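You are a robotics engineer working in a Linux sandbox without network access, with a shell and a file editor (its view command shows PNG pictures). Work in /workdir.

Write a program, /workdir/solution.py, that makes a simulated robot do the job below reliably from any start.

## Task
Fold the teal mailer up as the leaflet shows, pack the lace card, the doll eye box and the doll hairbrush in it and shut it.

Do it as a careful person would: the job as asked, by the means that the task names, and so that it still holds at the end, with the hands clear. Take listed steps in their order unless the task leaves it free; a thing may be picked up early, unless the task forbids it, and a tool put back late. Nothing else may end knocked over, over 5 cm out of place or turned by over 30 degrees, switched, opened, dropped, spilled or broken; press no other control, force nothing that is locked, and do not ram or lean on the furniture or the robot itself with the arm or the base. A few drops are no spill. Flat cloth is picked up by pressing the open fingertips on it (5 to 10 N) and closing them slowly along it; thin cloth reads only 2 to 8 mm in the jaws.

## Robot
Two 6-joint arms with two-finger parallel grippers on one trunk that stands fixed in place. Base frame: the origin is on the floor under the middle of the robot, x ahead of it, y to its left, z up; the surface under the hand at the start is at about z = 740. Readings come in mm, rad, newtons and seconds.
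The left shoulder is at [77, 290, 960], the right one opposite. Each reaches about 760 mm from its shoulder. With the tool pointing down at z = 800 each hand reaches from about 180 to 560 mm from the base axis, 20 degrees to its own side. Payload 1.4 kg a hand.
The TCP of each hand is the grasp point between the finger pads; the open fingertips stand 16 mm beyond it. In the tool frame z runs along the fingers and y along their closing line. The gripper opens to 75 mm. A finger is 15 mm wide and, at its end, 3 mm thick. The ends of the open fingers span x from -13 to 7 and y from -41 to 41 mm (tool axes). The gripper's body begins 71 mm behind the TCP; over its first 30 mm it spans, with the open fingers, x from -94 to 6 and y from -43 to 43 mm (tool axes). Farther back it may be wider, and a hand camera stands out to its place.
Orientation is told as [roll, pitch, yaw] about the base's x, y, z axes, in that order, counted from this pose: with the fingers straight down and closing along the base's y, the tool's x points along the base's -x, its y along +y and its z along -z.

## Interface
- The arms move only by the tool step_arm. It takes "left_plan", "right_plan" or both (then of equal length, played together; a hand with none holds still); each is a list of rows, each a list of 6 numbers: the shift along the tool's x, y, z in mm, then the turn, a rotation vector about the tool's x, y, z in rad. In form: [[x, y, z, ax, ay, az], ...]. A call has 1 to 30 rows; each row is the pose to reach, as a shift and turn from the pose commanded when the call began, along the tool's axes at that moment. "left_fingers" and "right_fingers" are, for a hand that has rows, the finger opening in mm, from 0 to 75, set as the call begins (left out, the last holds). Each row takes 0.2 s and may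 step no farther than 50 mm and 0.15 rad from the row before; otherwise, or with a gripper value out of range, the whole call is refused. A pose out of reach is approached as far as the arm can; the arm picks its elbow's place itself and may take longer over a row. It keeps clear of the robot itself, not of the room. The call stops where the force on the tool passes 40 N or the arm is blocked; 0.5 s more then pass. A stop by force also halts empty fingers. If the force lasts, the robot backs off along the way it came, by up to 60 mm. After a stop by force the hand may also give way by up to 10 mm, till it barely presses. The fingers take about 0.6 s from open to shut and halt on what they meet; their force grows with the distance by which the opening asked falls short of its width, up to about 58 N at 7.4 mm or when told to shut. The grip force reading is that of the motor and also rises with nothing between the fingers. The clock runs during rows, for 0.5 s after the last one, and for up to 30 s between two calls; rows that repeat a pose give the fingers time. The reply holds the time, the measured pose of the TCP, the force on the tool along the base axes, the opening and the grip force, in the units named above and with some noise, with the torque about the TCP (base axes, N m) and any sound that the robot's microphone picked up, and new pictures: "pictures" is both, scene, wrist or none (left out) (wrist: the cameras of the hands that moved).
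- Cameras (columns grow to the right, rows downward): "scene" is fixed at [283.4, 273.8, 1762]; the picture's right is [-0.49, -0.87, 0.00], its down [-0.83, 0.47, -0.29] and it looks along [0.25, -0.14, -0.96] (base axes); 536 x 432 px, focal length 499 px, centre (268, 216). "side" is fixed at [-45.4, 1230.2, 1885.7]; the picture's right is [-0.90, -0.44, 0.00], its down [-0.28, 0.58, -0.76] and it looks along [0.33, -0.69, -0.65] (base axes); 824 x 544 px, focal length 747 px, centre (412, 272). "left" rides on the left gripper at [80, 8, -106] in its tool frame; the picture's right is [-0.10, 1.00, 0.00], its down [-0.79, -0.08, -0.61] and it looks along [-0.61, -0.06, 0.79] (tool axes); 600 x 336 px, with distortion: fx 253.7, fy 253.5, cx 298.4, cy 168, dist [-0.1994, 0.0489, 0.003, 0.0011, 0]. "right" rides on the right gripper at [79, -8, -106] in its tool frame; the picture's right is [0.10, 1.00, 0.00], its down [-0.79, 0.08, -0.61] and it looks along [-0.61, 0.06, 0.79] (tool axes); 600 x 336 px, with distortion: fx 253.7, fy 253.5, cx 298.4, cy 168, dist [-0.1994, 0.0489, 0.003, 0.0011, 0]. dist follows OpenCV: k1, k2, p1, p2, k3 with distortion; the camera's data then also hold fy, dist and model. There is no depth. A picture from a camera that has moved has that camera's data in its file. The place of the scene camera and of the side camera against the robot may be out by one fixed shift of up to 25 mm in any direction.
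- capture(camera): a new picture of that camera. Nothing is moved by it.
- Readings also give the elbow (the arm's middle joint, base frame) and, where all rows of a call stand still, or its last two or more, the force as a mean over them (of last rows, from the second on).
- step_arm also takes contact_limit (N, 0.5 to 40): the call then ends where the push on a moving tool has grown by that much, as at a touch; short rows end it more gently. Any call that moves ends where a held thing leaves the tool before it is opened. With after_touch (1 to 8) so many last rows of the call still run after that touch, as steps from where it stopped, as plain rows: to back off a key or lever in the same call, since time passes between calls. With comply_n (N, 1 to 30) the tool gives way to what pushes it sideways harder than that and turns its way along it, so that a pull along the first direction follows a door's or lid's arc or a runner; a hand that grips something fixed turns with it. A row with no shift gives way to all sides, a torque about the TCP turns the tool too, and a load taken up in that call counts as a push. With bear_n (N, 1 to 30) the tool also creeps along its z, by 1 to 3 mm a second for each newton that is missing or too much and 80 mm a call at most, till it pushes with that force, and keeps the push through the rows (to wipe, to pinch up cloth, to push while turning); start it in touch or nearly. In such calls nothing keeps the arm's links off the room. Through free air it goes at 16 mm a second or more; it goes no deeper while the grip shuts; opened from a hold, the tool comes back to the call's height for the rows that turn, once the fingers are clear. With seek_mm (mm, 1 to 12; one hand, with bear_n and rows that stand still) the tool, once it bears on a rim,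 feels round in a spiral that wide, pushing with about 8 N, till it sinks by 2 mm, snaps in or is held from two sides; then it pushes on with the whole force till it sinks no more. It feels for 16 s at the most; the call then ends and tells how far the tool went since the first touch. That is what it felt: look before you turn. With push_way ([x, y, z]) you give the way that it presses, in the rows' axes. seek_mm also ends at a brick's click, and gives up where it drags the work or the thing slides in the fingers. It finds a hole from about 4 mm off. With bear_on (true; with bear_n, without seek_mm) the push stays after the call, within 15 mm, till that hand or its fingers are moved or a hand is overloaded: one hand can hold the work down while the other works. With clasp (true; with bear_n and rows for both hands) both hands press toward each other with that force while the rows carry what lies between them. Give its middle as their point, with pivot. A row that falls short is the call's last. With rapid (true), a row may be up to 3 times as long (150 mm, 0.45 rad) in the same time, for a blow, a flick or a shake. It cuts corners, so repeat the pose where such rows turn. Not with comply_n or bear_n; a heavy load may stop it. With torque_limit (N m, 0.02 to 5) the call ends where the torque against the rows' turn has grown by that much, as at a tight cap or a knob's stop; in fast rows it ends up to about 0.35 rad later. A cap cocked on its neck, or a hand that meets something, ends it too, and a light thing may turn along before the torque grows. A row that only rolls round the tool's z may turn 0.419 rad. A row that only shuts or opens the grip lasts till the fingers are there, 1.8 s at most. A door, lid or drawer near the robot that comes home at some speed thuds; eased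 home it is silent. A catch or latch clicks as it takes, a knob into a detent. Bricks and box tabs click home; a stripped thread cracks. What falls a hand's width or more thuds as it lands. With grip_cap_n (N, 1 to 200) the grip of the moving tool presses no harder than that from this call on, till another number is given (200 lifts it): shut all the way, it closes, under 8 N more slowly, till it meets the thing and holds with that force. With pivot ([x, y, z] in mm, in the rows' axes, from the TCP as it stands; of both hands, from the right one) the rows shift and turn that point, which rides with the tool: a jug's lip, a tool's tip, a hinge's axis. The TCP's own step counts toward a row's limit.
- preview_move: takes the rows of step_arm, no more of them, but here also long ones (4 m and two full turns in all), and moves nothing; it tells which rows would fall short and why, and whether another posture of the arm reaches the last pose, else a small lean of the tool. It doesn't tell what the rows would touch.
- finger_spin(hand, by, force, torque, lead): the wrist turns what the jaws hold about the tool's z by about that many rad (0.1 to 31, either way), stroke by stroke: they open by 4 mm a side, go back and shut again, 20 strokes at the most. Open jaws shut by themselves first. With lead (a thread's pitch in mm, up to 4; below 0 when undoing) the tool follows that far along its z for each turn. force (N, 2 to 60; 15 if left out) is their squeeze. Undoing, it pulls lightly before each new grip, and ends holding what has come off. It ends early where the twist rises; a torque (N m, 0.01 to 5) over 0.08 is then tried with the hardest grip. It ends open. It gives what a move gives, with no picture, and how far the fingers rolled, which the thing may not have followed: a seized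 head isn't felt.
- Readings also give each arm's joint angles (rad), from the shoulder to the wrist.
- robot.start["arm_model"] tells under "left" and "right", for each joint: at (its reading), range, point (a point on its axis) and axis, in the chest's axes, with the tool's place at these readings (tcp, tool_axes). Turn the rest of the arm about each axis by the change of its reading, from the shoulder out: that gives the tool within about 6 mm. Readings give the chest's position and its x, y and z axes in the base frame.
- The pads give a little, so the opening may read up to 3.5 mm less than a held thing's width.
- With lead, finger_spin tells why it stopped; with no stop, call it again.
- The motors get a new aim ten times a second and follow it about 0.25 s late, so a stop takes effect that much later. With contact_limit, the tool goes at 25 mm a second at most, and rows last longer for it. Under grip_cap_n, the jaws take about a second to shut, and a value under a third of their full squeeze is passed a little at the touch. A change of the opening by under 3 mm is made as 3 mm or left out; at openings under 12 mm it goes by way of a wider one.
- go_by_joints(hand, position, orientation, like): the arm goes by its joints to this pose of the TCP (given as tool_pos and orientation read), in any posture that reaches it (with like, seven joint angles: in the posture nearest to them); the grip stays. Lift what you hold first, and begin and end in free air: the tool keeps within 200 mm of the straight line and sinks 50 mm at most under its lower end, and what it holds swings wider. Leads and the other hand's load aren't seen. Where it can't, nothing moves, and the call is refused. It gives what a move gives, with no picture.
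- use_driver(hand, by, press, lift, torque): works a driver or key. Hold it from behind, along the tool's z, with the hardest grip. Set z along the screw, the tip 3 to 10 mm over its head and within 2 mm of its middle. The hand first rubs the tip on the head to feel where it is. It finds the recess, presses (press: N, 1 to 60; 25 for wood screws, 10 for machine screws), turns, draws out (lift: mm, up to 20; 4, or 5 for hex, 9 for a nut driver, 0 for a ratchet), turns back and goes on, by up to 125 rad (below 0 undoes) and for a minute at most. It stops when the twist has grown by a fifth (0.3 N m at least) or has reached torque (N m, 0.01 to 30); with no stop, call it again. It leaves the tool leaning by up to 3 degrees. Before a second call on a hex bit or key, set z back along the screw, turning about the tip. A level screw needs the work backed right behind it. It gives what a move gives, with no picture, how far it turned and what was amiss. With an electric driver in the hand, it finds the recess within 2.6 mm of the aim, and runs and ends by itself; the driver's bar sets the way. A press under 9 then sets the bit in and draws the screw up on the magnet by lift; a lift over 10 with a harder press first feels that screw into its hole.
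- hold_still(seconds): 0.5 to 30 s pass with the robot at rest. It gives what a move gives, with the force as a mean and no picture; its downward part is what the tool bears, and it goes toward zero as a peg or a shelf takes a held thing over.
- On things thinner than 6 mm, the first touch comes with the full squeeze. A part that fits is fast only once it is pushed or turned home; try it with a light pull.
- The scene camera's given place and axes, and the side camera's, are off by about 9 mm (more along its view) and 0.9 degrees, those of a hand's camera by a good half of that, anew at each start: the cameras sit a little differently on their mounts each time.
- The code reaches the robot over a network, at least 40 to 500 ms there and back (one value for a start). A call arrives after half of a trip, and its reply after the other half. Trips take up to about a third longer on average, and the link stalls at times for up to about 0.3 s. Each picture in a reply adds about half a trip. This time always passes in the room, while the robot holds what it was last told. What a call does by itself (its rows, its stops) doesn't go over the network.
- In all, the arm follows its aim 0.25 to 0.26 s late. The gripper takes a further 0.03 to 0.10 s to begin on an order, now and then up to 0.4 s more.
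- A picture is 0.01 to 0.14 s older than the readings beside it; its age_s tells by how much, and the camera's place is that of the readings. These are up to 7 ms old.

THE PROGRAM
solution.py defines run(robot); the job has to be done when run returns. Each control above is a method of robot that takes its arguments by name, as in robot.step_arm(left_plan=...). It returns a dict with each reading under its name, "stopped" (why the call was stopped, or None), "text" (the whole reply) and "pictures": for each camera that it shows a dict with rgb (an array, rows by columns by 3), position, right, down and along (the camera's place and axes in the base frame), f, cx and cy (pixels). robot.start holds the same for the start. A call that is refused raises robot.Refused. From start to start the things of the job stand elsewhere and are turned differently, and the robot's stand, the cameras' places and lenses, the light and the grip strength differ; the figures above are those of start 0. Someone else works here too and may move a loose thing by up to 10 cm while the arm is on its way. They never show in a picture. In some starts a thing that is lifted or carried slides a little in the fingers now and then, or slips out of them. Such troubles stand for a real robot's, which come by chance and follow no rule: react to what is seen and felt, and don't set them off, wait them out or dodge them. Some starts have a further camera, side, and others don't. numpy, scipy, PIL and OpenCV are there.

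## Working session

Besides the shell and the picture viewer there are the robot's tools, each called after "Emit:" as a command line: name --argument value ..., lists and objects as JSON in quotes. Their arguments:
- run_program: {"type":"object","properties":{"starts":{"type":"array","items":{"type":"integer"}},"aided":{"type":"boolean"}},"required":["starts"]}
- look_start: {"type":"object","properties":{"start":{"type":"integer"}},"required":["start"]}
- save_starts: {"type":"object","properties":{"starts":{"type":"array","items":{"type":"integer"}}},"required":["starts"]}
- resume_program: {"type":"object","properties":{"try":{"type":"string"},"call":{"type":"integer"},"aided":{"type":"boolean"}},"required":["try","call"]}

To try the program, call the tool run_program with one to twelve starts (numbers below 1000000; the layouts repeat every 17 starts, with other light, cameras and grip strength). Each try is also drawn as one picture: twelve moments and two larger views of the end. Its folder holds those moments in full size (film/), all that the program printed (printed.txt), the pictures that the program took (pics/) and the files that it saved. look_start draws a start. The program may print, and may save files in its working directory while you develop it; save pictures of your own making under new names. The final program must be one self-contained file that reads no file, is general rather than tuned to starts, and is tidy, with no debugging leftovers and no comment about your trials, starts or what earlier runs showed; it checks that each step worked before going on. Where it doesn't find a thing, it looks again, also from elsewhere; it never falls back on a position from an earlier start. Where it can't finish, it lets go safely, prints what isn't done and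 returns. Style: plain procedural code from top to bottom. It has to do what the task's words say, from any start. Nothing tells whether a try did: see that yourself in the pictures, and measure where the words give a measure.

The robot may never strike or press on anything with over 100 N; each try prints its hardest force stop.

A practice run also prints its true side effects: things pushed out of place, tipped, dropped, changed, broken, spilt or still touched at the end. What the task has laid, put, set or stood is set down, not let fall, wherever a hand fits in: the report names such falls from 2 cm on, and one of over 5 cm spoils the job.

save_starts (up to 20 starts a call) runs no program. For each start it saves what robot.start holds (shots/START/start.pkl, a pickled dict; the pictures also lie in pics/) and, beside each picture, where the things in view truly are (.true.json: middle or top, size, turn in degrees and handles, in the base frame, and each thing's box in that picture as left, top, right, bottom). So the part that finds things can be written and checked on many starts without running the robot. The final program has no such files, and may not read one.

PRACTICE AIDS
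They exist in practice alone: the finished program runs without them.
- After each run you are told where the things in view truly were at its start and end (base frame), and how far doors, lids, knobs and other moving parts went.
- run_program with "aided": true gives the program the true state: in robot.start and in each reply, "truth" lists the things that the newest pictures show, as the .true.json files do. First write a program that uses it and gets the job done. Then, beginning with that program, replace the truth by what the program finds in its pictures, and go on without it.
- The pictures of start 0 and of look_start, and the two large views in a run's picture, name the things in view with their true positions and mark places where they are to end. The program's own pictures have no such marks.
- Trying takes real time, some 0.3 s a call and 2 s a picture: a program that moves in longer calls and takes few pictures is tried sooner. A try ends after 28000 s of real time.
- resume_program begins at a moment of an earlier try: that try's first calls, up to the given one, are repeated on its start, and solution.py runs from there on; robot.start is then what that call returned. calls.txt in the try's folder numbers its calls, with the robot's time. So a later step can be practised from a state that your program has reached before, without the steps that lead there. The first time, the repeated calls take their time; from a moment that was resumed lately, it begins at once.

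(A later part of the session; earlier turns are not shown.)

View /workdir/tmp/a.png

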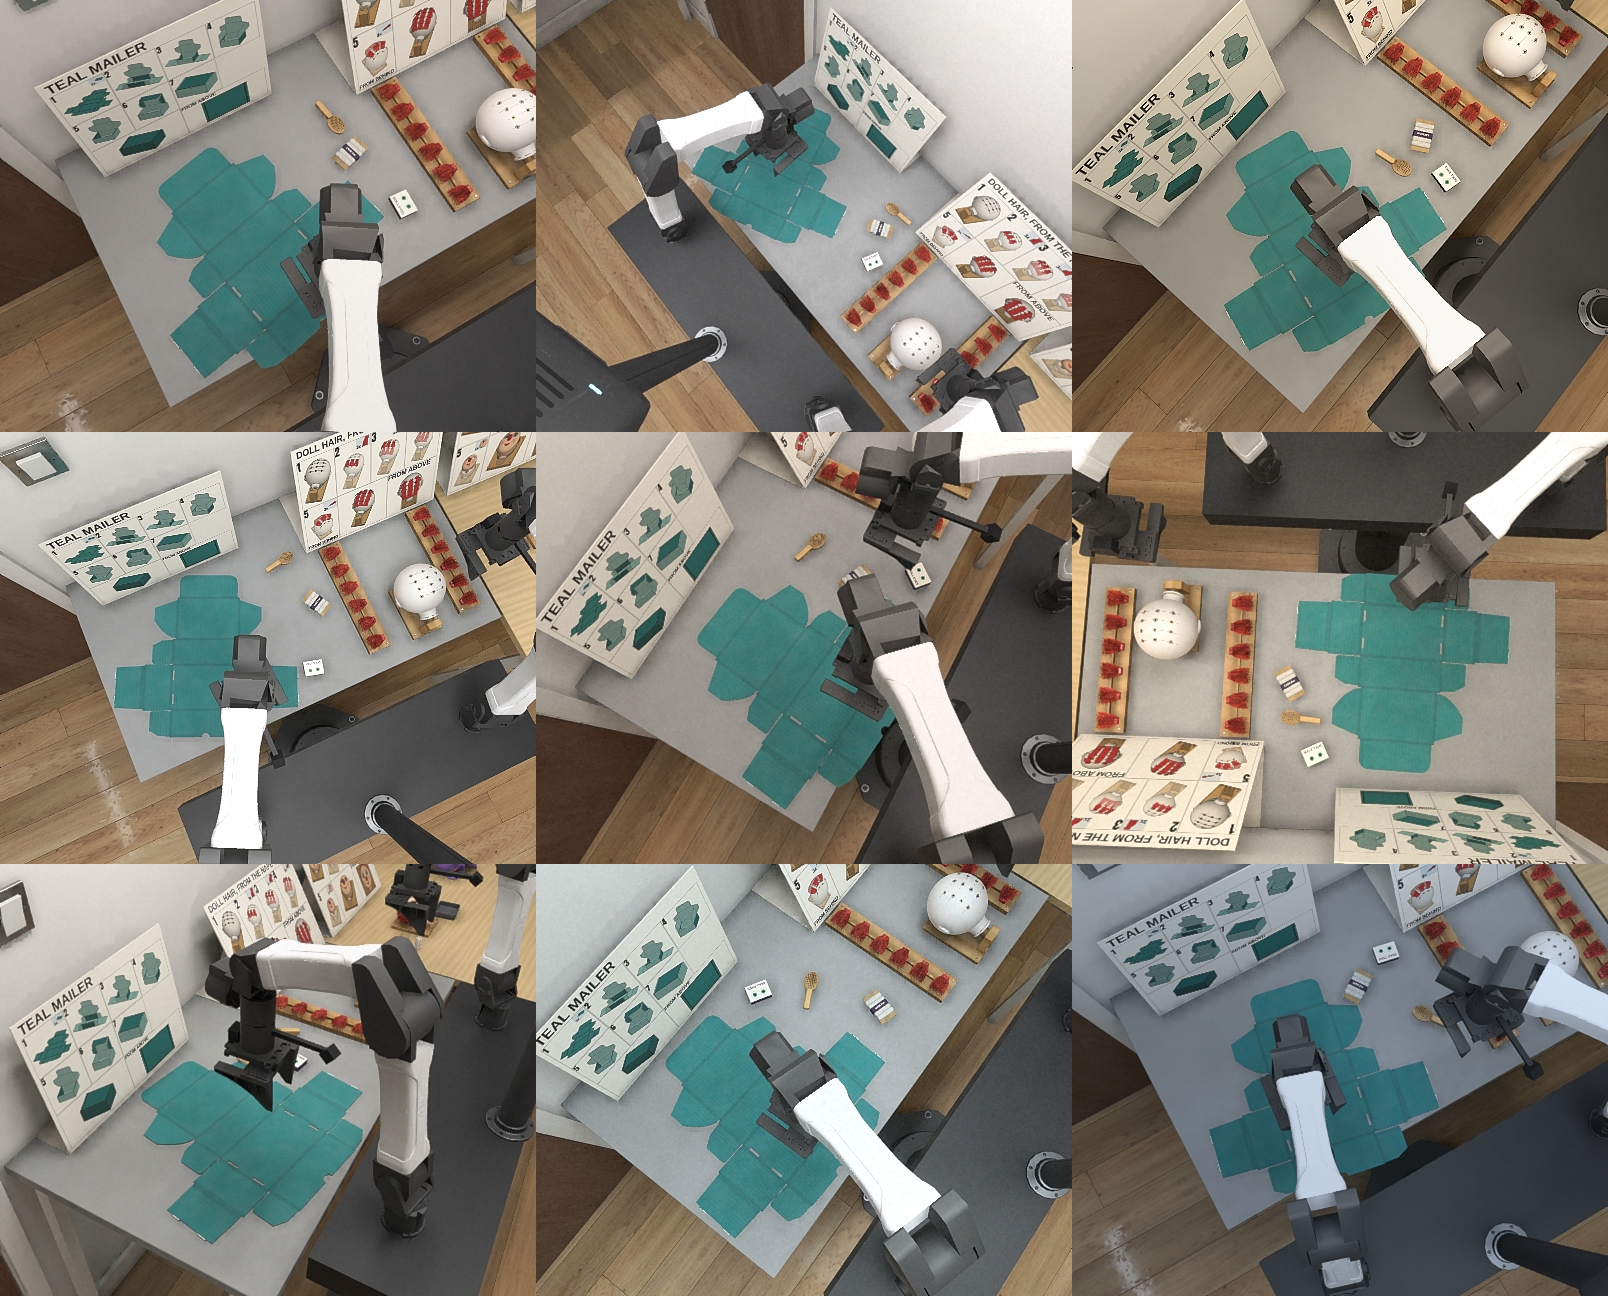

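View /workdir/tmp/b.png

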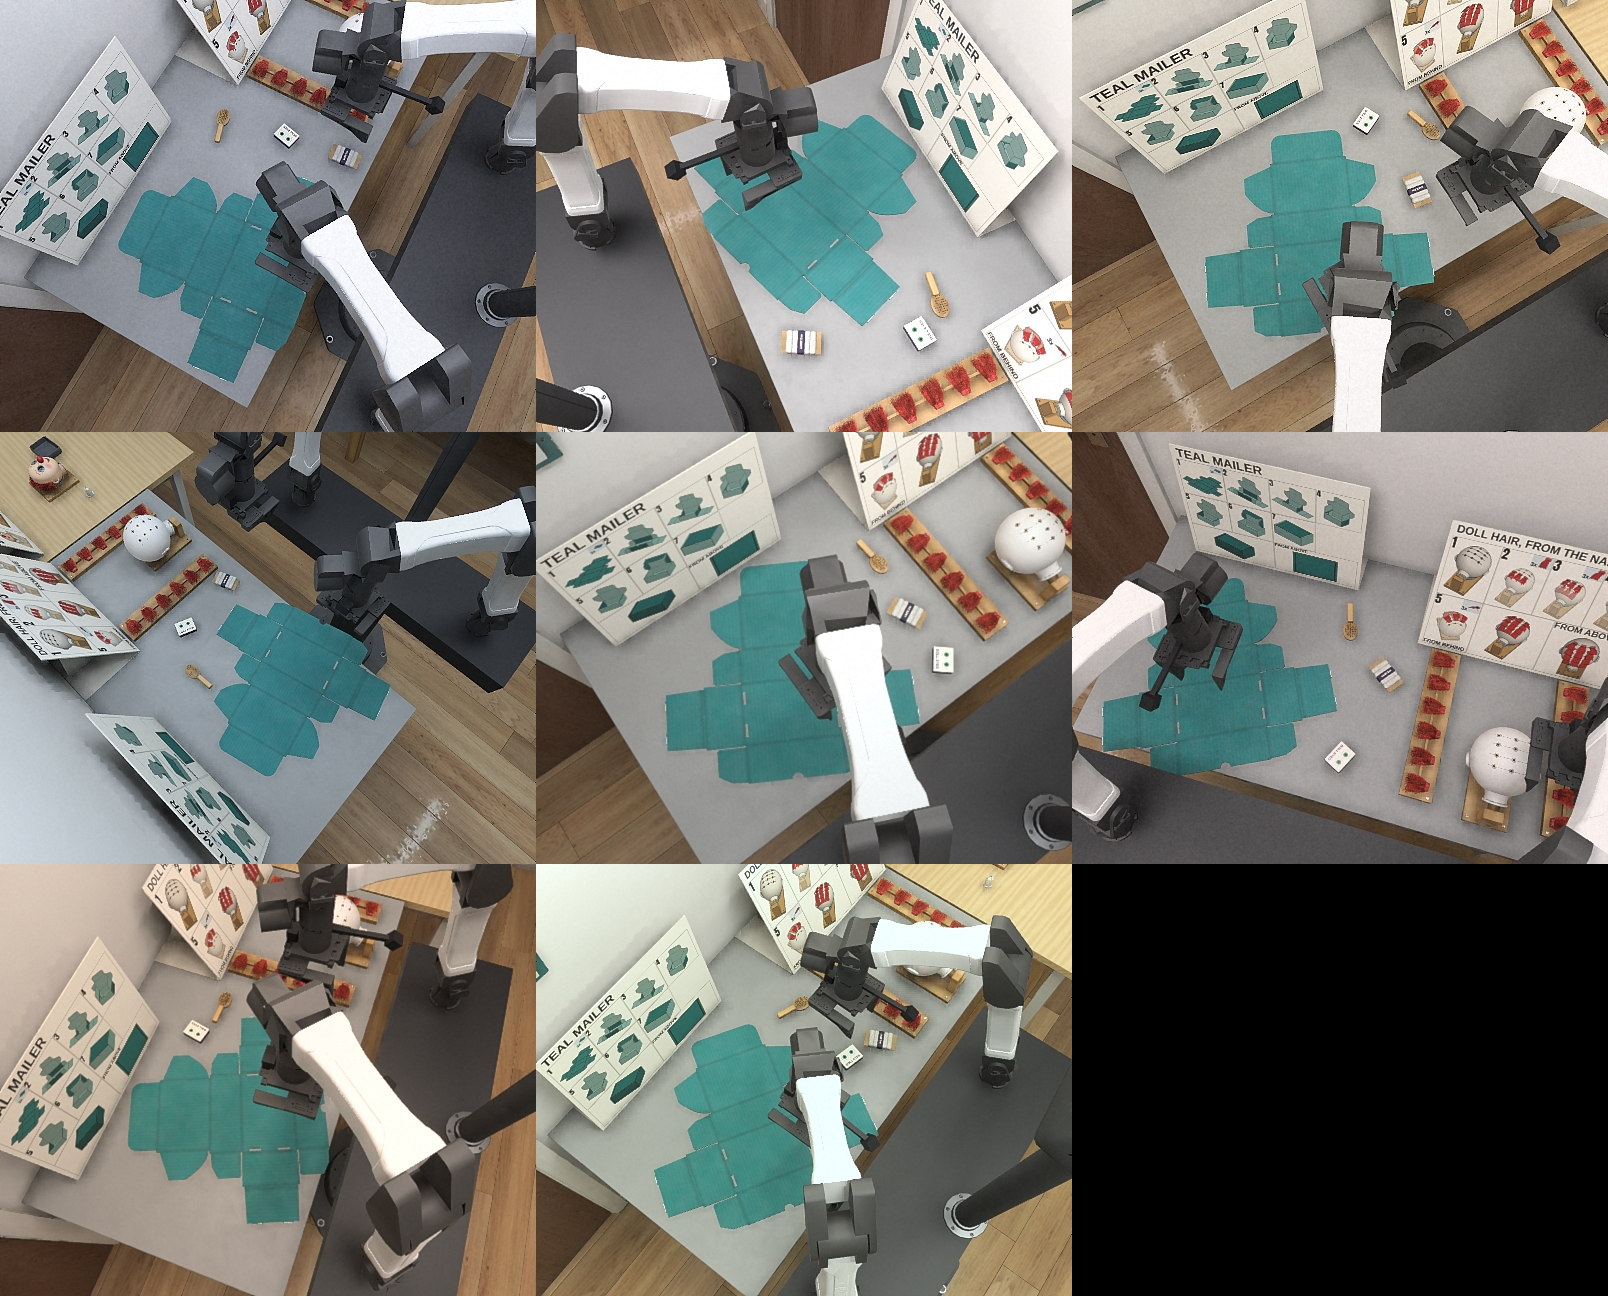

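View /workdir/tmp/c.png

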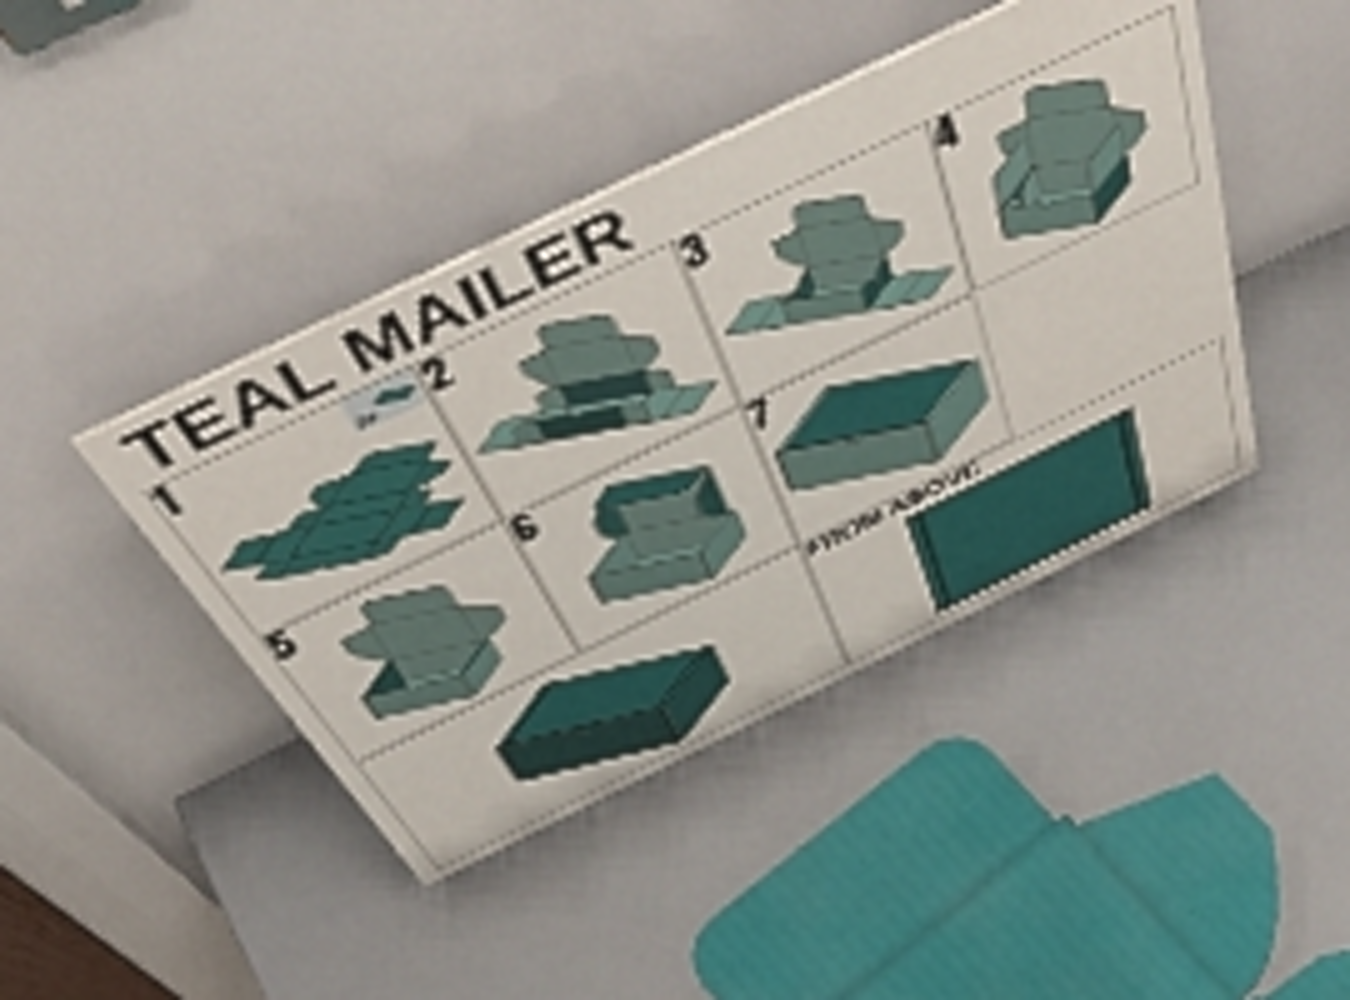

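```bash
cd /workdir; python3 -c "
import cv2,numpy as np
ims=[cv2.imread(f'shots/{s}/pics/000_side.png') for s in (1,5,6,12)]
cv2.imwrite('tmp/a.png',np.vstack([np.hstack(ims[i*2:i*2+2]) for i in range(2)]))
i=cv2.imread('shots/6/pics/000_scene.png')
a=cv2.resize(i[60:270,160:370],None,fx=4,fy=4,interpolation=cv2.INTER_CUBIC)
cv2.imwrite('tmp/c.png',a)
ims=[cv2.imread(f'shots/{s}/pics/000_left.png') for s in (0,3,9,15)]
cv2.imwrite('tmp/b.png',cv2.resize(np.vstack([np.hstack(ims[i*2:i*2+2]) for i in range(2)]),None,fx=1.4,fy=1.4,interpolation=cv2.INTER_CUBIC))
"
```

```text
(no output)
```

View /workdir/tmp/a.png

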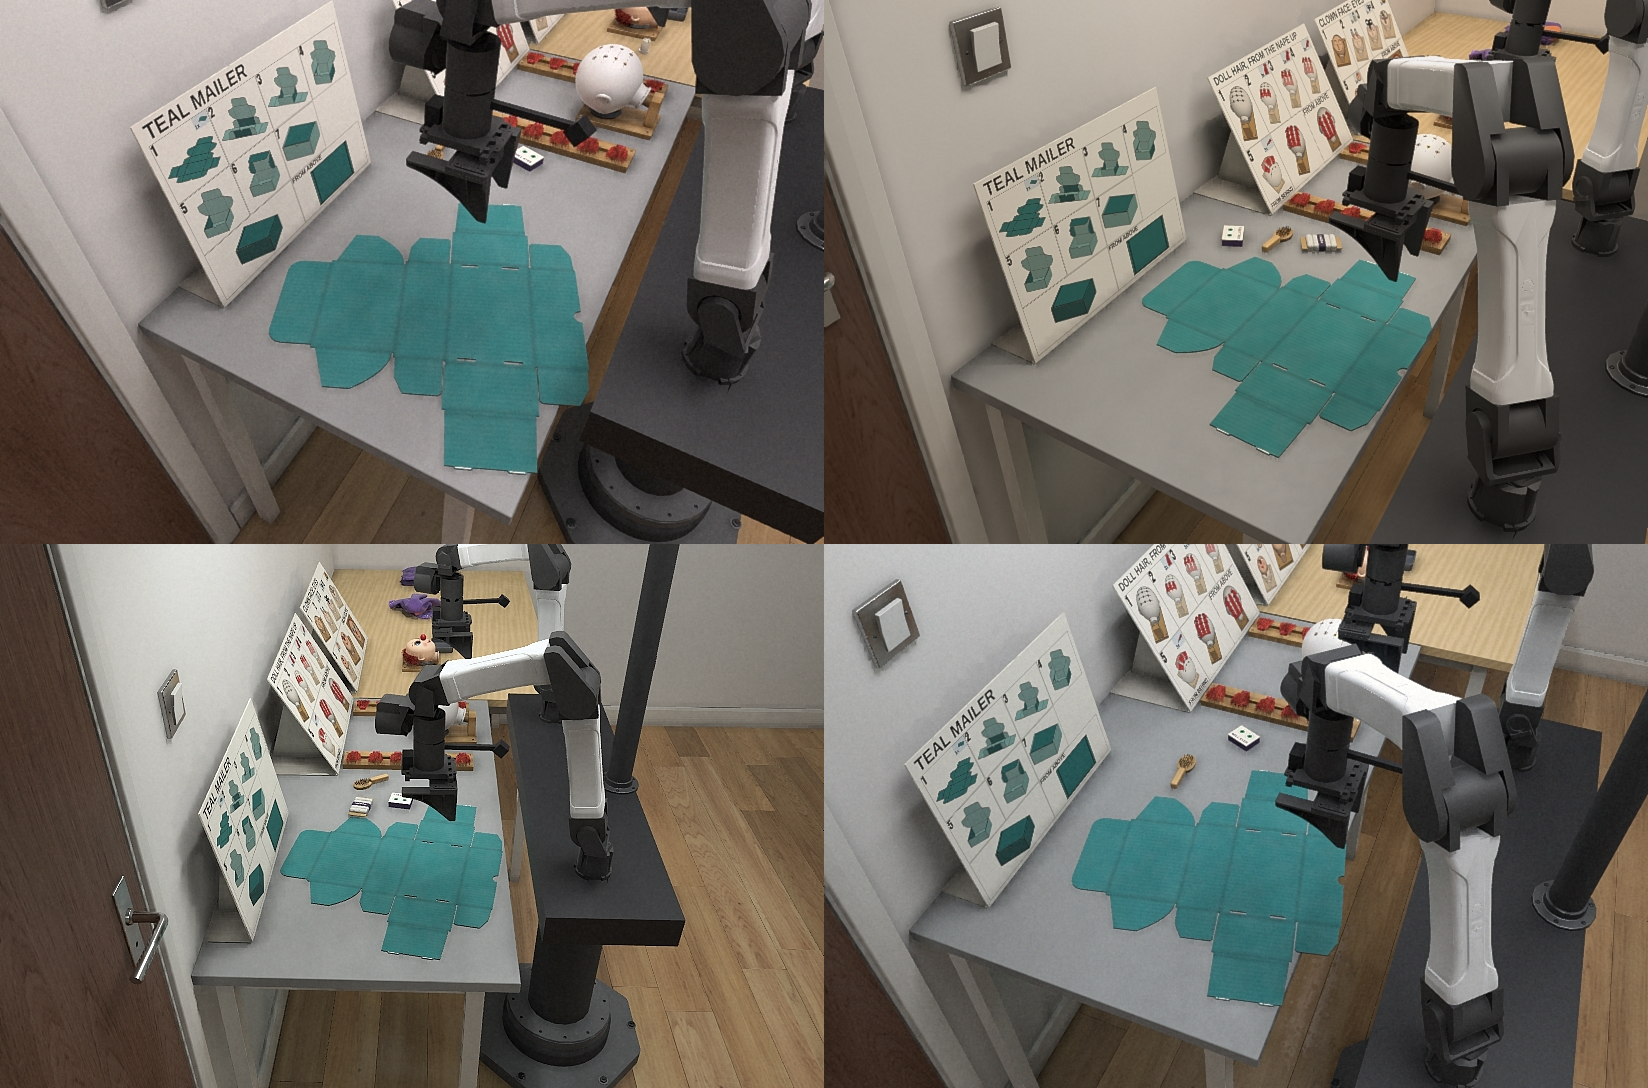

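View /workdir/tmp/b.png

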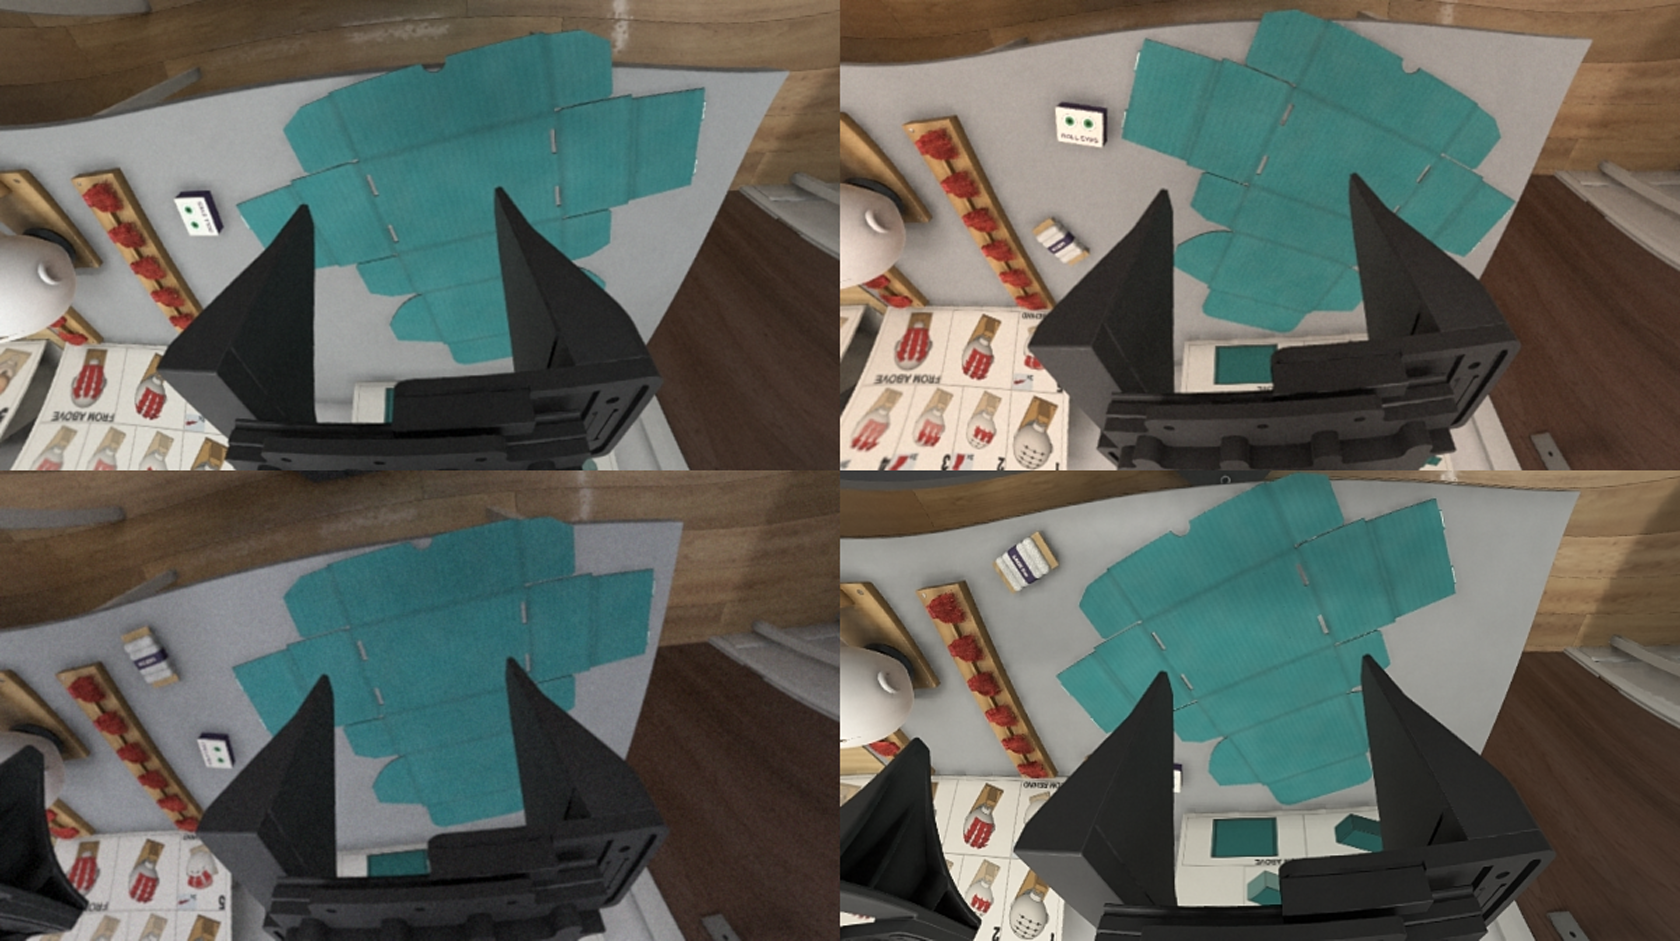

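View /workdir/tmp/c.png

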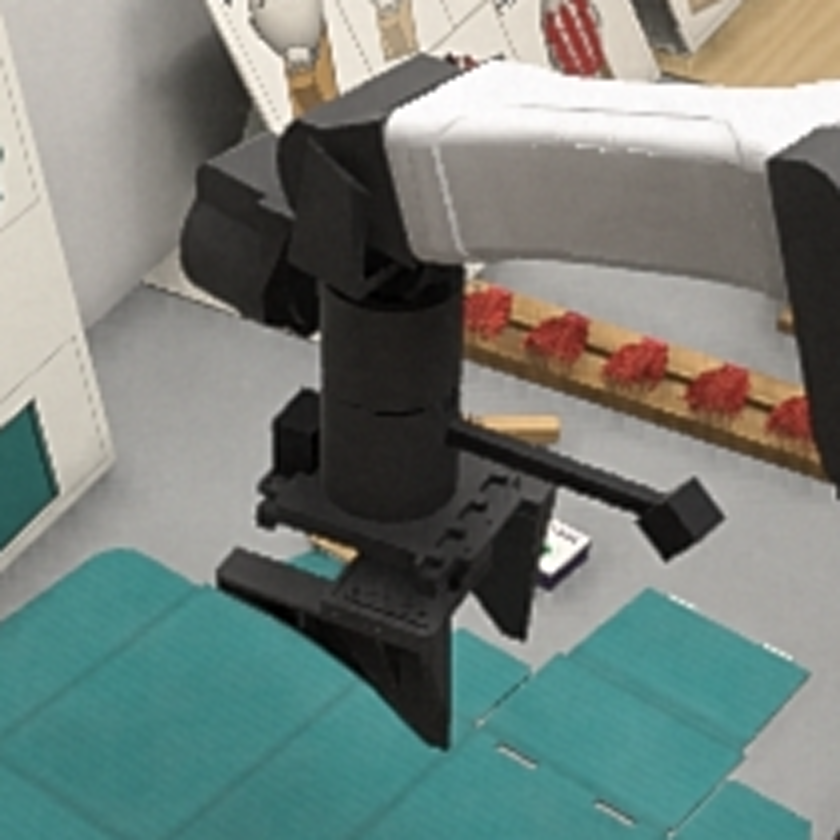

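```bash
cd /workdir; cat > solution.py <<'E'
import numpy as np, os, json, pickle, time
from scipy.spatial.transform import Rotation as Ro
R0=np.diag([-1.,1,-1])
def rot(rpy): return Ro.from_euler('xyz',rpy).as_matrix()@R0
def run(robot):
    print(os.getcwd(), os.listdir('.'), [a for a in dir(robot) if not a.startswith('_')])
    s=robot.start
    for t in s['truth']['things'] if isinstance(s['truth'],dict) else s['truth']: print(t)
    def show(r,h='left'): print(r['time_s'],r['stopped'],r[h+'_tool_pos'],r[h+'_orientation'],r[h+'_contact_force'],r[h+'_joint angles'])
    r=robot.go_by_joints(hand='left',position=[450,50,950],orientation=[0,-0.7,0]); show(r); print(r['text'])
    r=robot.capture(camera='left'); print(r.keys())
    for t in r['truth']: print(t)
    r=robot.go_by_joints(hand='left',position=[560,230,900],orientation=[0,-0.9,0]); show(r)
    r=robot.capture(camera='left')
    for t in r['truth']: print(t['name'],end='; ')
    r=robot.go_by_joints(hand='left',position=[500,170,900],orientation=[0,0.3,0]); show(r)
    r=robot.capture(camera='left')
    r=robot.go_by_joints(hand='left',position=[450,250,800],orientation=[0,0.3,0]); show(r)
    r=robot.capture(camera='left')
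    r=robot.go_by_joints(hand='left',position=[250,480,1000],orientation=[0,0,0]); show(r)
    r=robot.capture(camera='scene')
    r=robot.capture(camera='side')
    r=robot.step_arm(left_plan=[[0,0,10,0,0,0]],pictures='both'); print(r['text'], list(r['pictures']))
    for t in r['truth']: print(t)
    print(robot.preview_move(left_plan=[[0,0,400,0,0,0]]))
E
```

```text
(no output)
```

Emit:
run_program --starts '[5]' --aided true

```text
start 5: the program crashed; ended at 3 s after 5 calls; force stops 0; side effects: none; picture: runs/002_start5/film.png
truly, at the start (base frame, mm): teal mailer middle [386.0, 19.0, 741.0], turned -92.0 degrees; lace card middle [515.0, -240.0, 748.0], turned 31.0 degrees; teal mailer inside top [390.0, 19.0, 743.0], turned -92.0 degrees; doll eye box middle [673.0, -175.0, 748.0], turned -64.0 degrees; doll hairbrush middle [595.0, -211.0, 748.0], turned -94.0 degrees; teal mailer front wall middle [288.0, 23.0, 741.0], turned to 0.0 degrees (shut 90.0, open 0.0); teal mailer left front ear middle [293.0, 145.0, 741.0], turned to -0.0 degrees (shut 90.0, open 0.0); teal mailer right front ear middle [285.0, -100.0, 741.0], turned to -0.0 degrees (shut 90.0, open 0.0); teal mailer left outer wall middle [391.0, 154.0, 741.0], turned to 0.0 degrees (shut 90.0, open 0.0); teal mailer right outer wall middle [381.0, -116.0, 741.0], turned to -0.0 degrees (shut 90.0, open 0.0); teal mailer left wall top middle [392.0, 194.0, 741.0], turned to 0.0 degrees (shut 90.0, open 0.0); pinned hair strip middle [335.0, -358.0, 756.0], turned 180.0 degrees; teal mailer back wall middle [484.0, 15.0, 741.0], turned to -0.0 degrees (shut 90.0, open 0.0); pinned hair strip middle [335.0, -646.0, 756.0], turned 0.0 degrees; teal mailer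 right wall top middle [379.0, -156.0, 741.0], turned to 0.0 degrees (shut 90.0, open 0.0); teal mailer left inner wall middle [393.0, 233.0, 741.0], turned to 0.0 degrees (shut 90.0, open 0.0)
truly, at the end (base frame, mm): teal mailer middle [386.0, 19.0, 741.0], turned -92.0 degrees; lace card middle [515.0, -240.0, 748.0], turned 31.0 degrees; teal mailer inside top [390.0, 19.0, 743.0], turned -92.0 degrees; doll eye box middle [673.0, -175.0, 748.0], turned -64.0 degrees; doll hairbrush middle [595.0, -211.0, 748.0], turned -94.0 degrees; teal mailer left lid wing middle [584.0, 126.0, 741.0], turned to 0.0 degrees (shut 90.0, open 0.0); teal mailer left back ear middle [487.0, 138.0, 741.0], turned to 0.0 degrees (shut 90.0, open 0.0); teal mailer left inner wall middle [393.0, 233.0, 741.0], turned to 0.0 degrees (shut 90.0, open 0.0); teal mailer left wall top middle [392.0, 194.0, 741.0], turned to 0.0 degrees (shut 90.0, open 0.0); teal mailer left outer wall middle [391.0, 154.0, 741.0], turned to 0.0 degrees (shut 90.0, open 0.0); leaflet middle [796.0, 86.0, 890.0], turned -90.0 degrees; teal mailer lid middle [580.0, 12.0, 741.0], turned to -0.0 degrees (shut 90.0, open 0.0); teal mailer back wall middle [484.0, 15.0, 741.0], turned to -0.0 degrees (shut 90.0, open 0.0); pinned hair strip middle [335.0, -358.0, 756.0], turned 180.0 degrees; teal mailer tuck flap middle [673.0, 8.0, 741.0], turned to -0.0 degrees (shut 90.0, open 0.0); pinned hair strip middle [335.0, -646.0, 756.0], turned 0.0 degrees
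truly, parts that move: teal mailer front wall turns from 90 (shut) to 0 (open) degrees: 0 at the start, 0 to 0 on the way, 0 at the end; teal mailer left front ear turns from 90 (shut) to 0 (open) degrees: -0 at the start, -0 to -0 on the way, -0 at the end; teal mailer right front ear turns from 90 (shut) to 0 (open) degrees: -0 at the start, -0 to -0 on the way, -0 at the end; teal mailer left outer wall turns from 90 (shut) to 0 (open) degrees: 0 at the start, 0 to 0 on the way, 0 at the end; teal mailer right outer wall turns from 90 (shut) to 0 (open) degrees: -0 at the start, -0 to -0 on the way, -0 at the end; teal mailer left wall top turns from 90 (shut) to 0 (open) degrees: 0 at the start, 0 to 0 on the way, 0 at the end; teal mailer back wall turns from 90 (shut) to 0 (open) degrees: -0 at the start, -0 to -0 on the way, -0 at the end; teal mailer right wall top turns from 90 (shut) to 0 (open) degrees: 0 at the start, 0 to 0 on the way, 0 at the end
 mailer left lid wing', 'centre': [584.0, 126.0, 741.0], 'handles': [[597.0, 154.0, 741.0]], 'moves': 'turns', 'axis': [1.0, -0.04, 0.0], 'pivot': [581.0, 99.0, 741.0], 'now': 0.0, 'shut_open': [90.0, 0.0]}
{'name': 'teal mailer left wall top', 'centre': [392.0, 194.0, 741.0], 'moves': 'turns', 'axis': [1.0, -0.04, 0.0], 'pivot': [392.0, 190.0, 741.0], 'now': 0.0, 'shut_open': [90.0, 0.0]}
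{'name': 'teal mailer right back ear', 'centre': [478.0, -107.0, 741.0], 'handles': [[473.0, -129.0, 741.0]], 'moves': 'turns', 'axis': [-1.0, 0.04, 0.0], 'pivot': [481.0, -79.0, 741.0], 'now': 0.0, 'shut_open': [90.0, 0.0]}
{'name': 'teal mailer front wall', 'centre': [288.0, 23.0, 741.0], 'moves': 'turns', 'axis': [0.04, 1.0, 0.0], 'pivot': [324.0, 21.0, 741.0], 'now': 0.0, 'shut_open': [90.0, 0.0]}
{'name': 'teal mailer right outer wall', 'centre': [381.0, -116.0, 741.0], 'moves': 'turns', 'axis': [-1.0, 0.04, 0.0], 'pivot': [382.0, -79.0, 741.0], 'now': -0.0, 'shut_open': [90.0, 0.0]}
{'name': 'teal mailer left front ear', 'centre': [293.0, 145.0, 741.0], 'handles': [[298.0, 167.0, 741.0]], 'moves': 'turns', 'axis': [1.0, -0.04, 0.0], 'pivot': [290.0, 117.0, 741.0], 'now': -0.0, 'shut_open': [90.0, 0.0]}
{'name': 'teal mailer left inner wall', 'centre': [393.0, 233.0, 741.0], 'handles': [[394.0, 261.0, 741.0]], 'moves': 'turns', 'axis': [1.0, -0.04, 0.0], 'pivot': [392.0, 197.0, 741.0], 'now': 0.0, 'shut_open': [90.0, 0.0]}
2.4 None [562.4, 229.7, 909.2] [-0.007, -0.913, 0.011] [0.1, 0.0, 3.0] [0.175, 0.389, 0.0, 1.887, -0.038, 1.71, 0.113]
teal mailer; lace card; teal mailer inside; doll eye box; doll hairbrush; teal mailer left lid wing; teal mailer left back ear; teal mailer left inner wall; teal mailer left wall top; teal mailer left outer wall; leaflet; teal mailer lid; teal mailer back wall; pinned hair strip; teal mailer tuck flap; pinned hair strip; Traceback (most recent call last):
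  File "<frozen runpy>", line 203, in _run_module_as_main
  File "<frozen runpy>", line 88, in _run_code
  File "solution.py", line 16, in run
    r=robot.go_by_joints(hand='left',position=[500,170,900],orientation=[0,0.3,0]); show(r)
           ~~~~~~~~~~~~^^
Refused: it found no way there; nothing moved
```

```bash
cd /workdir; ls -R runs/002_start5; cat runs/002_start5/printed.txt | cut -c1-330 | head -60; cat runs/002_start5/calls.txt
```

```text
runs/002_start5:
calls.txt
film
film.png
pics
printed.txt
solution.py

runs/002_start5/film:
00_0s.png
01_0s.png
02_0s.png
03_0s.png
04_0s.png
05_0s.png
06_3s.png
07_3s.png
08_3s.png
09_3s.png
10_3s.png
11_3s.png

runs/002_start5/pics:
000_left.json
000_left.png
000_right.json
000_right.png
000_scene.json
000_scene.png
000_side.json
000_side.png
002_left.json
002_left.png
004_left.json
004_left.png
/workdir/runs/002_start5 ['.link', 'solution.py', 'printed.txt', 'pics'] ['Refused', 'start']
{'name': 'teal mailer', 'centre': [386.0, 19.0, 741.0], 'size': [196.0, 123.0, 3.0], 'yaw': -92.0, 'tilt': 0, 'foot_top_z': [740.0, 743.0]}
{'name': 'lace card', 'centre': [515.0, -240.0, 748.0], 'size': [76.0, 44.0, 16.0], 'yaw': 31.0, 'tilt': 0, 'foot_top_z': [740.0, 756.0]}
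{'name': 'teal mailer inside', 'top': [390.0, 19.0, 743.0], 'size': [152.0, 96.0], 'yaw': -92.0}
{'name': 'doll eye box', 'centre': [673.0, -175.0, 748.0], 'size': [52.0, 40.0, 16.0], 'yaw': -64.0, 'tilt': 0, 'foot_top_z': [740.0, 756.0]}
{'name': 'doll hairbrush', 'centre': [595.0, -211.0, 748.0], 'size': [94.0, 34.0, 16.0], 'yaw': -94.0, 'tilt': 0, 'foot_top_z': [740.0, 756.0]}
{'name': 'teal mailer front wall', 'centre': [288.0, 23.0, 741.0], 'moves': 'turns', 'axis': [0.04, 1.0, 0.0], 'pivot': [324.0, 21.0, 741.0], 'now': 0.0, 'shut_open': [90.0, 0.0]}
{'name': 'teal mailer left front ear', 'centre': [293.0, 145.0, 741.0], 'handles': [[298.0, 167.0, 741.0]], 'moves': 'turns', 'axis': [1.0, -0.04, 0.0], 'pivot': [290.0, 117.0, 741.0], 'now': -0.0, 'shut_open': [90.0, 0.0]}
{'name': 'teal mailer right front ear', 'centre': [285.0, -100.0, 741.0], 'handles': [[288.0, -122.0, 741.0]], 'moves': 'turns', 'axis': [-1.0, 0.04, 0.0], 'pivot': [283.0, -72.0, 741.0], 'now': -0.0, 'shut_open': [90.0, 0.0]}
{'name': 'teal mailer left outer wall', 'centre': [391.0, 154.0, 741.0], 'moves': 'turns', 'axis': [1.0, -0.04, 0.0], 'pivot': [389.0, 117.0, 741.0], 'now': 0.0, 'shut_open': [90.0, 0.0]}
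{'name': 'teal mailer right outer wall', 'centre': [381.0, -116.0, 741.0], 'moves': 'turns', 'axis': [-1.0, 0.04, 0.0], 'pivot': [382.0, -79.0, 741.0], 'now': -0.0, 'shut_open': [90.0, 0.0]}
{'name': 'teal mailer left wall top', 'centre': [392.0, 194.0, 741.0], 'moves': 'turns', 'axis': [1.0, -0.04, 0.0], 'pivot': [392.0, 190.0, 741.0], 'now': 0.0, 'shut_open': [90.0, 0.0]}
{'name': 'pinned hair strip', 'centre': [335.0, -358.0, 756.0], 'size': [28.0, 46.0, 21.0], 'yaw': 180.0, 'tilt': 2, 'foot_top_z': [745.0, 768.0]}
{'name': 'teal mailer back wall', 'centre': [484.0, 15.0, 741.0], 'moves': 'turns', 'axis': [-0.04, -1.0, 0.0], 'pivot': [447.0, 17.0, 741.0], 'now': -0.0, 'shut_open': [90.0, 0.0]}
{'name': 'pinned hair strip', 'centre': [335.0, -646.0, 756.0], 'size': [28.0, 46.0, 21.0], 'yaw': 0.0, 'tilt': 2, 'foot_top_z': [745.0, 768.0]}
{'name': 'teal mailer right wall top', 'centre': [379.0, -156.0, 741.0], 'moves': 'turns', 'axis': [-1.0, 0.04, 0.0], 'pivot': [379.0, -152.0, 741.0], 'now': 0.0, 'shut_open': [90.0, 0.0]}
{'name': 'teal mailer left inner wall', 'centre': [393.0, 233.0, 741.0], 'handles': [[394.0, 261.0, 741.0]], 'moves': 'turns', 'axis': [1.0, -0.04, 0.0], 'pivot': [392.0, 197.0, 741.0], 'now': 0.0, 'shut_open': [90.0, 0.0]}
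1.1 None [448.7, 47.3, 946.8] [-0.005, -0.688, -0.002] [2.4, -3.3, 1.5] [0.67, 0.372, 0.0, 1.602, 0.593, 1.97, 0.546]
time_s: 1.1
left_tool_pos: [448.7, 47.3, 946.8]
left_orientation: [-0.005, -0.688, -0.002]
left_contact_force: [2.4, -3.3, 1.5]
left_torque: [-0.01, 0.13, 0.03]
left_grip_width: 75.0
left_grip_force: 0.0
left_joint angles: [0.67, 0.372, 0.0, 1.602, 0.593, 1.97, 0.546]
left_elbow: [151.1, 228.0, 1206.0]
right_tool_pos: [228.4, -497.9, 1002.7]
right_orientation: [-0.014, 0.002, -0.004]
right_contact_force: [0.6, 0.3, -0.6]
right_torque: [0.04, 0.02, -0.04]
right_grip_width: 75.0
right_grip_force: 0.0
right_joint angles: [-0.744, 0.066, 0.0, 1.669, 1.401, 1.581, -0.742]
right_elbow: [87.0, -325.0, 1223.0]
chest position: [-0.1, -0.1, 960.0]
chest axes: [[1.0, 0.0, 0.0], [0.0, 1.0, 0.0], [0.0, 0.0, 1.0]]
dict_keys(['stopped', 'text', 'taken', 'truth', 'pictures'])
{'name': 'teal mailer', 'centre': [386.0, 19.0, 741.0], 'size': [196.0, 123.0, 3.0], 'yaw': -92.0, 'tilt': 0, 'foot_top_z': [740.0, 743.0]}
{'name': 'lace card', 'centre': [515.0, -240.0, 748.0], 'size': [76.0, 44.0, 16.0], 'yaw': 31.0, 'tilt': 0, 'foot_top_z': [740.0, 756.0]}
{'name': 'teal mailer inside', 'top': [390.0, 19.0, 743.0], 'size': [152.0, 96.0], 'yaw': -92.0}
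{'name': 'doll eye box', 'centre': [673.0, -175.0, 748.0], 'size': [52.0, 40.0, 16.0], 'yaw': -64.0, 'tilt': 0, 'foot_top_z': [740.0, 756.0]}
{'name': 'doll hairbrush', 'centre': [595.0, -211.0, 748.0], 'size': [94.0, 34.0, 16.0], 'yaw': -94.0, 'tilt': 0, 'foot_top_z': [740.0, 756.0]}
{'name': 'teal mailer back wall', 'centre': [484.0, 15.0, 741.0], 'moves': 'turns', 'axis': [-0.04, -1.0, 0.0], 'pivot': [447.0, 17.0, 741.0], 'now': -0.0, 'shut_open': [90.0, 0.0]}
{'name': 'teal mailer left back ear', 'centre': [487.0, 138.0, 741.0], 'handles': [[484.0, 160.0, 741.0]], 'moves': 'turns', 'axis': [1.0, -0.04, 0.0], 'pivot': [488.0, 110.0, 741.0], 'now': 0.0, 'shut_open': [90.0, 0.0]}
{'name': 'teal mailer left outer wall', 'centre': [391.0, 154.0, 741.0], 'moves': 'turns', 'axis': [1.0, -0.04, 0.0], 'pivot': [389.0, 117.0, 741.0], 'now': 0.0, 'shut_open': [90.0, 0.0]}
{'name': 'teal mailer lid', 'centre': [580.0, 12.0, 741.0], 'moves': 'turns', 'axis': [-0.04, -1.0, 0.0], 'pivot': [520.0, 14.0, 741.0], 'now': -0.0, 'shut_open': [90.0, 0.0]}
{'name': 'teal mailer left lid wing', 'centre': [584.0, 126.0, 741.0], 'handles': [[597.0, 154.0, 741.0]], 'moves': 'turns', 'axis': [1.0, -0.04, 0.0], 'pivot': [581.0, 99.0, 741.0], 'now': 0.0, 'shut_open': [90.0, 0.0]}
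{'name': 'teal mailer left wall top', 'centre': [392.0, 194.0, 741.0], 'moves': 'turns', 'axis': [1.0, -0.04, 0.0], 'pivot': [392.0, 190.0, 741.0], 'now': 0.0, 'shut_open': [90.0, 0.0]}
{'name': 'teal mailer right back ear', 'centre': [478.0, -107.0, 741.0], 'handles': [[473.0, -129.0, 741.0]], 'moves': 'turns', 'axis': [-1.0, 0.04, 0.0], 'pivot': [481.0, -79.0, 741.0], 'now': 0.0, 'shut_open': [90.0, 0.0]}
{'name': 'teal mailer front wall', 'centre': [288.0, 23.0, 741.0], 'moves': 'turns', 'axis': [0.04, 1.0, 0.0], 'pivot': [324.0, 21.0, 741.0], 'now': 0.0, 'shut_open': [90.0, 0.0]}
{'name': 'teal mailer right outer wall', 'centre': [381.0, -116.0, 741.0], 'moves': 'turns', 'axis': [-1.0, 0.04, 0.0], 'pivot': [382.0, -79.0, 741.0], 'now': -0.0, 'shut_open': [90.0, 0.0]}
{'name': 'teal mailer left front ear', 'centre': [293.0, 145.0, 741.0], 'handles': [[298.0, 167.0, 741.0]], 'moves': 'turns', 'axis': [1.0, -0.04, 0.0], 'pivot': [290.0, 117.0, 741.0], 'now': -0.0, 'shut_open': [90.0, 0.0]}
{'name': 'teal mailer left inner wall', 'centre': [393.0, 233.0, 741.0], 'handles': [[394.0, 261.0, 741.0]], 'moves': 'turns', 'axis': [1.0, -0.04, 0.0], 'pivot': [392.0, 197.0, 741.0], 'now': 0.0, 'shut_open': [90.0, 0.0]}
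2.4 None [562.4, 229.7, 909.2] [-0.007, -0.913, 0.011] [0.1, 0.0, 3.0] [0.175, 0.389, 0.0, 1.887, -0.038, 1.71, 0.113]
teal mailer; lace card; teal mailer inside; doll eye box; doll hairbrush; teal mailer left lid wing; teal mailer left back ear; teal mailer left inner wall; teal mailer left wall top; teal mailer left outer wall; leaflet; teal mailer lid; teal mailer back wall; pinned hair strip; teal mailer tuck flap; pinned hair strip; Traceba
  File "<frozen runpy>", line 203, in _run_module_as_main
  File "<frozen runpy>", line 88, in _run_code
1 1.1 s go_by_joints
2 1.1 s capture
3 2.4 s go_by_joints
4 2.5 s capture
```

```bash
cd /workdir; python3 -c "
import cv2,numpy as np
ims=[cv2.imread(f'runs/002_start5/pics/00{s}_left.png') for s in (2,4)]
ims=[cv2.resize(i[::-1,::-1],None,fx=2.3,fy=2.3,interpolation=cv2.INTER_CUBIC) for i in ims]
cv2.imwrite('tmp/a.png',np.vstack(ims))
print(cv2.imread('runs/002_start5/film/11_3s.png').shape, cv2.imread('runs/002_start5/film.png').shape)
"
```

```text
(400, 640, 3) (1000, 1280, 3)
```

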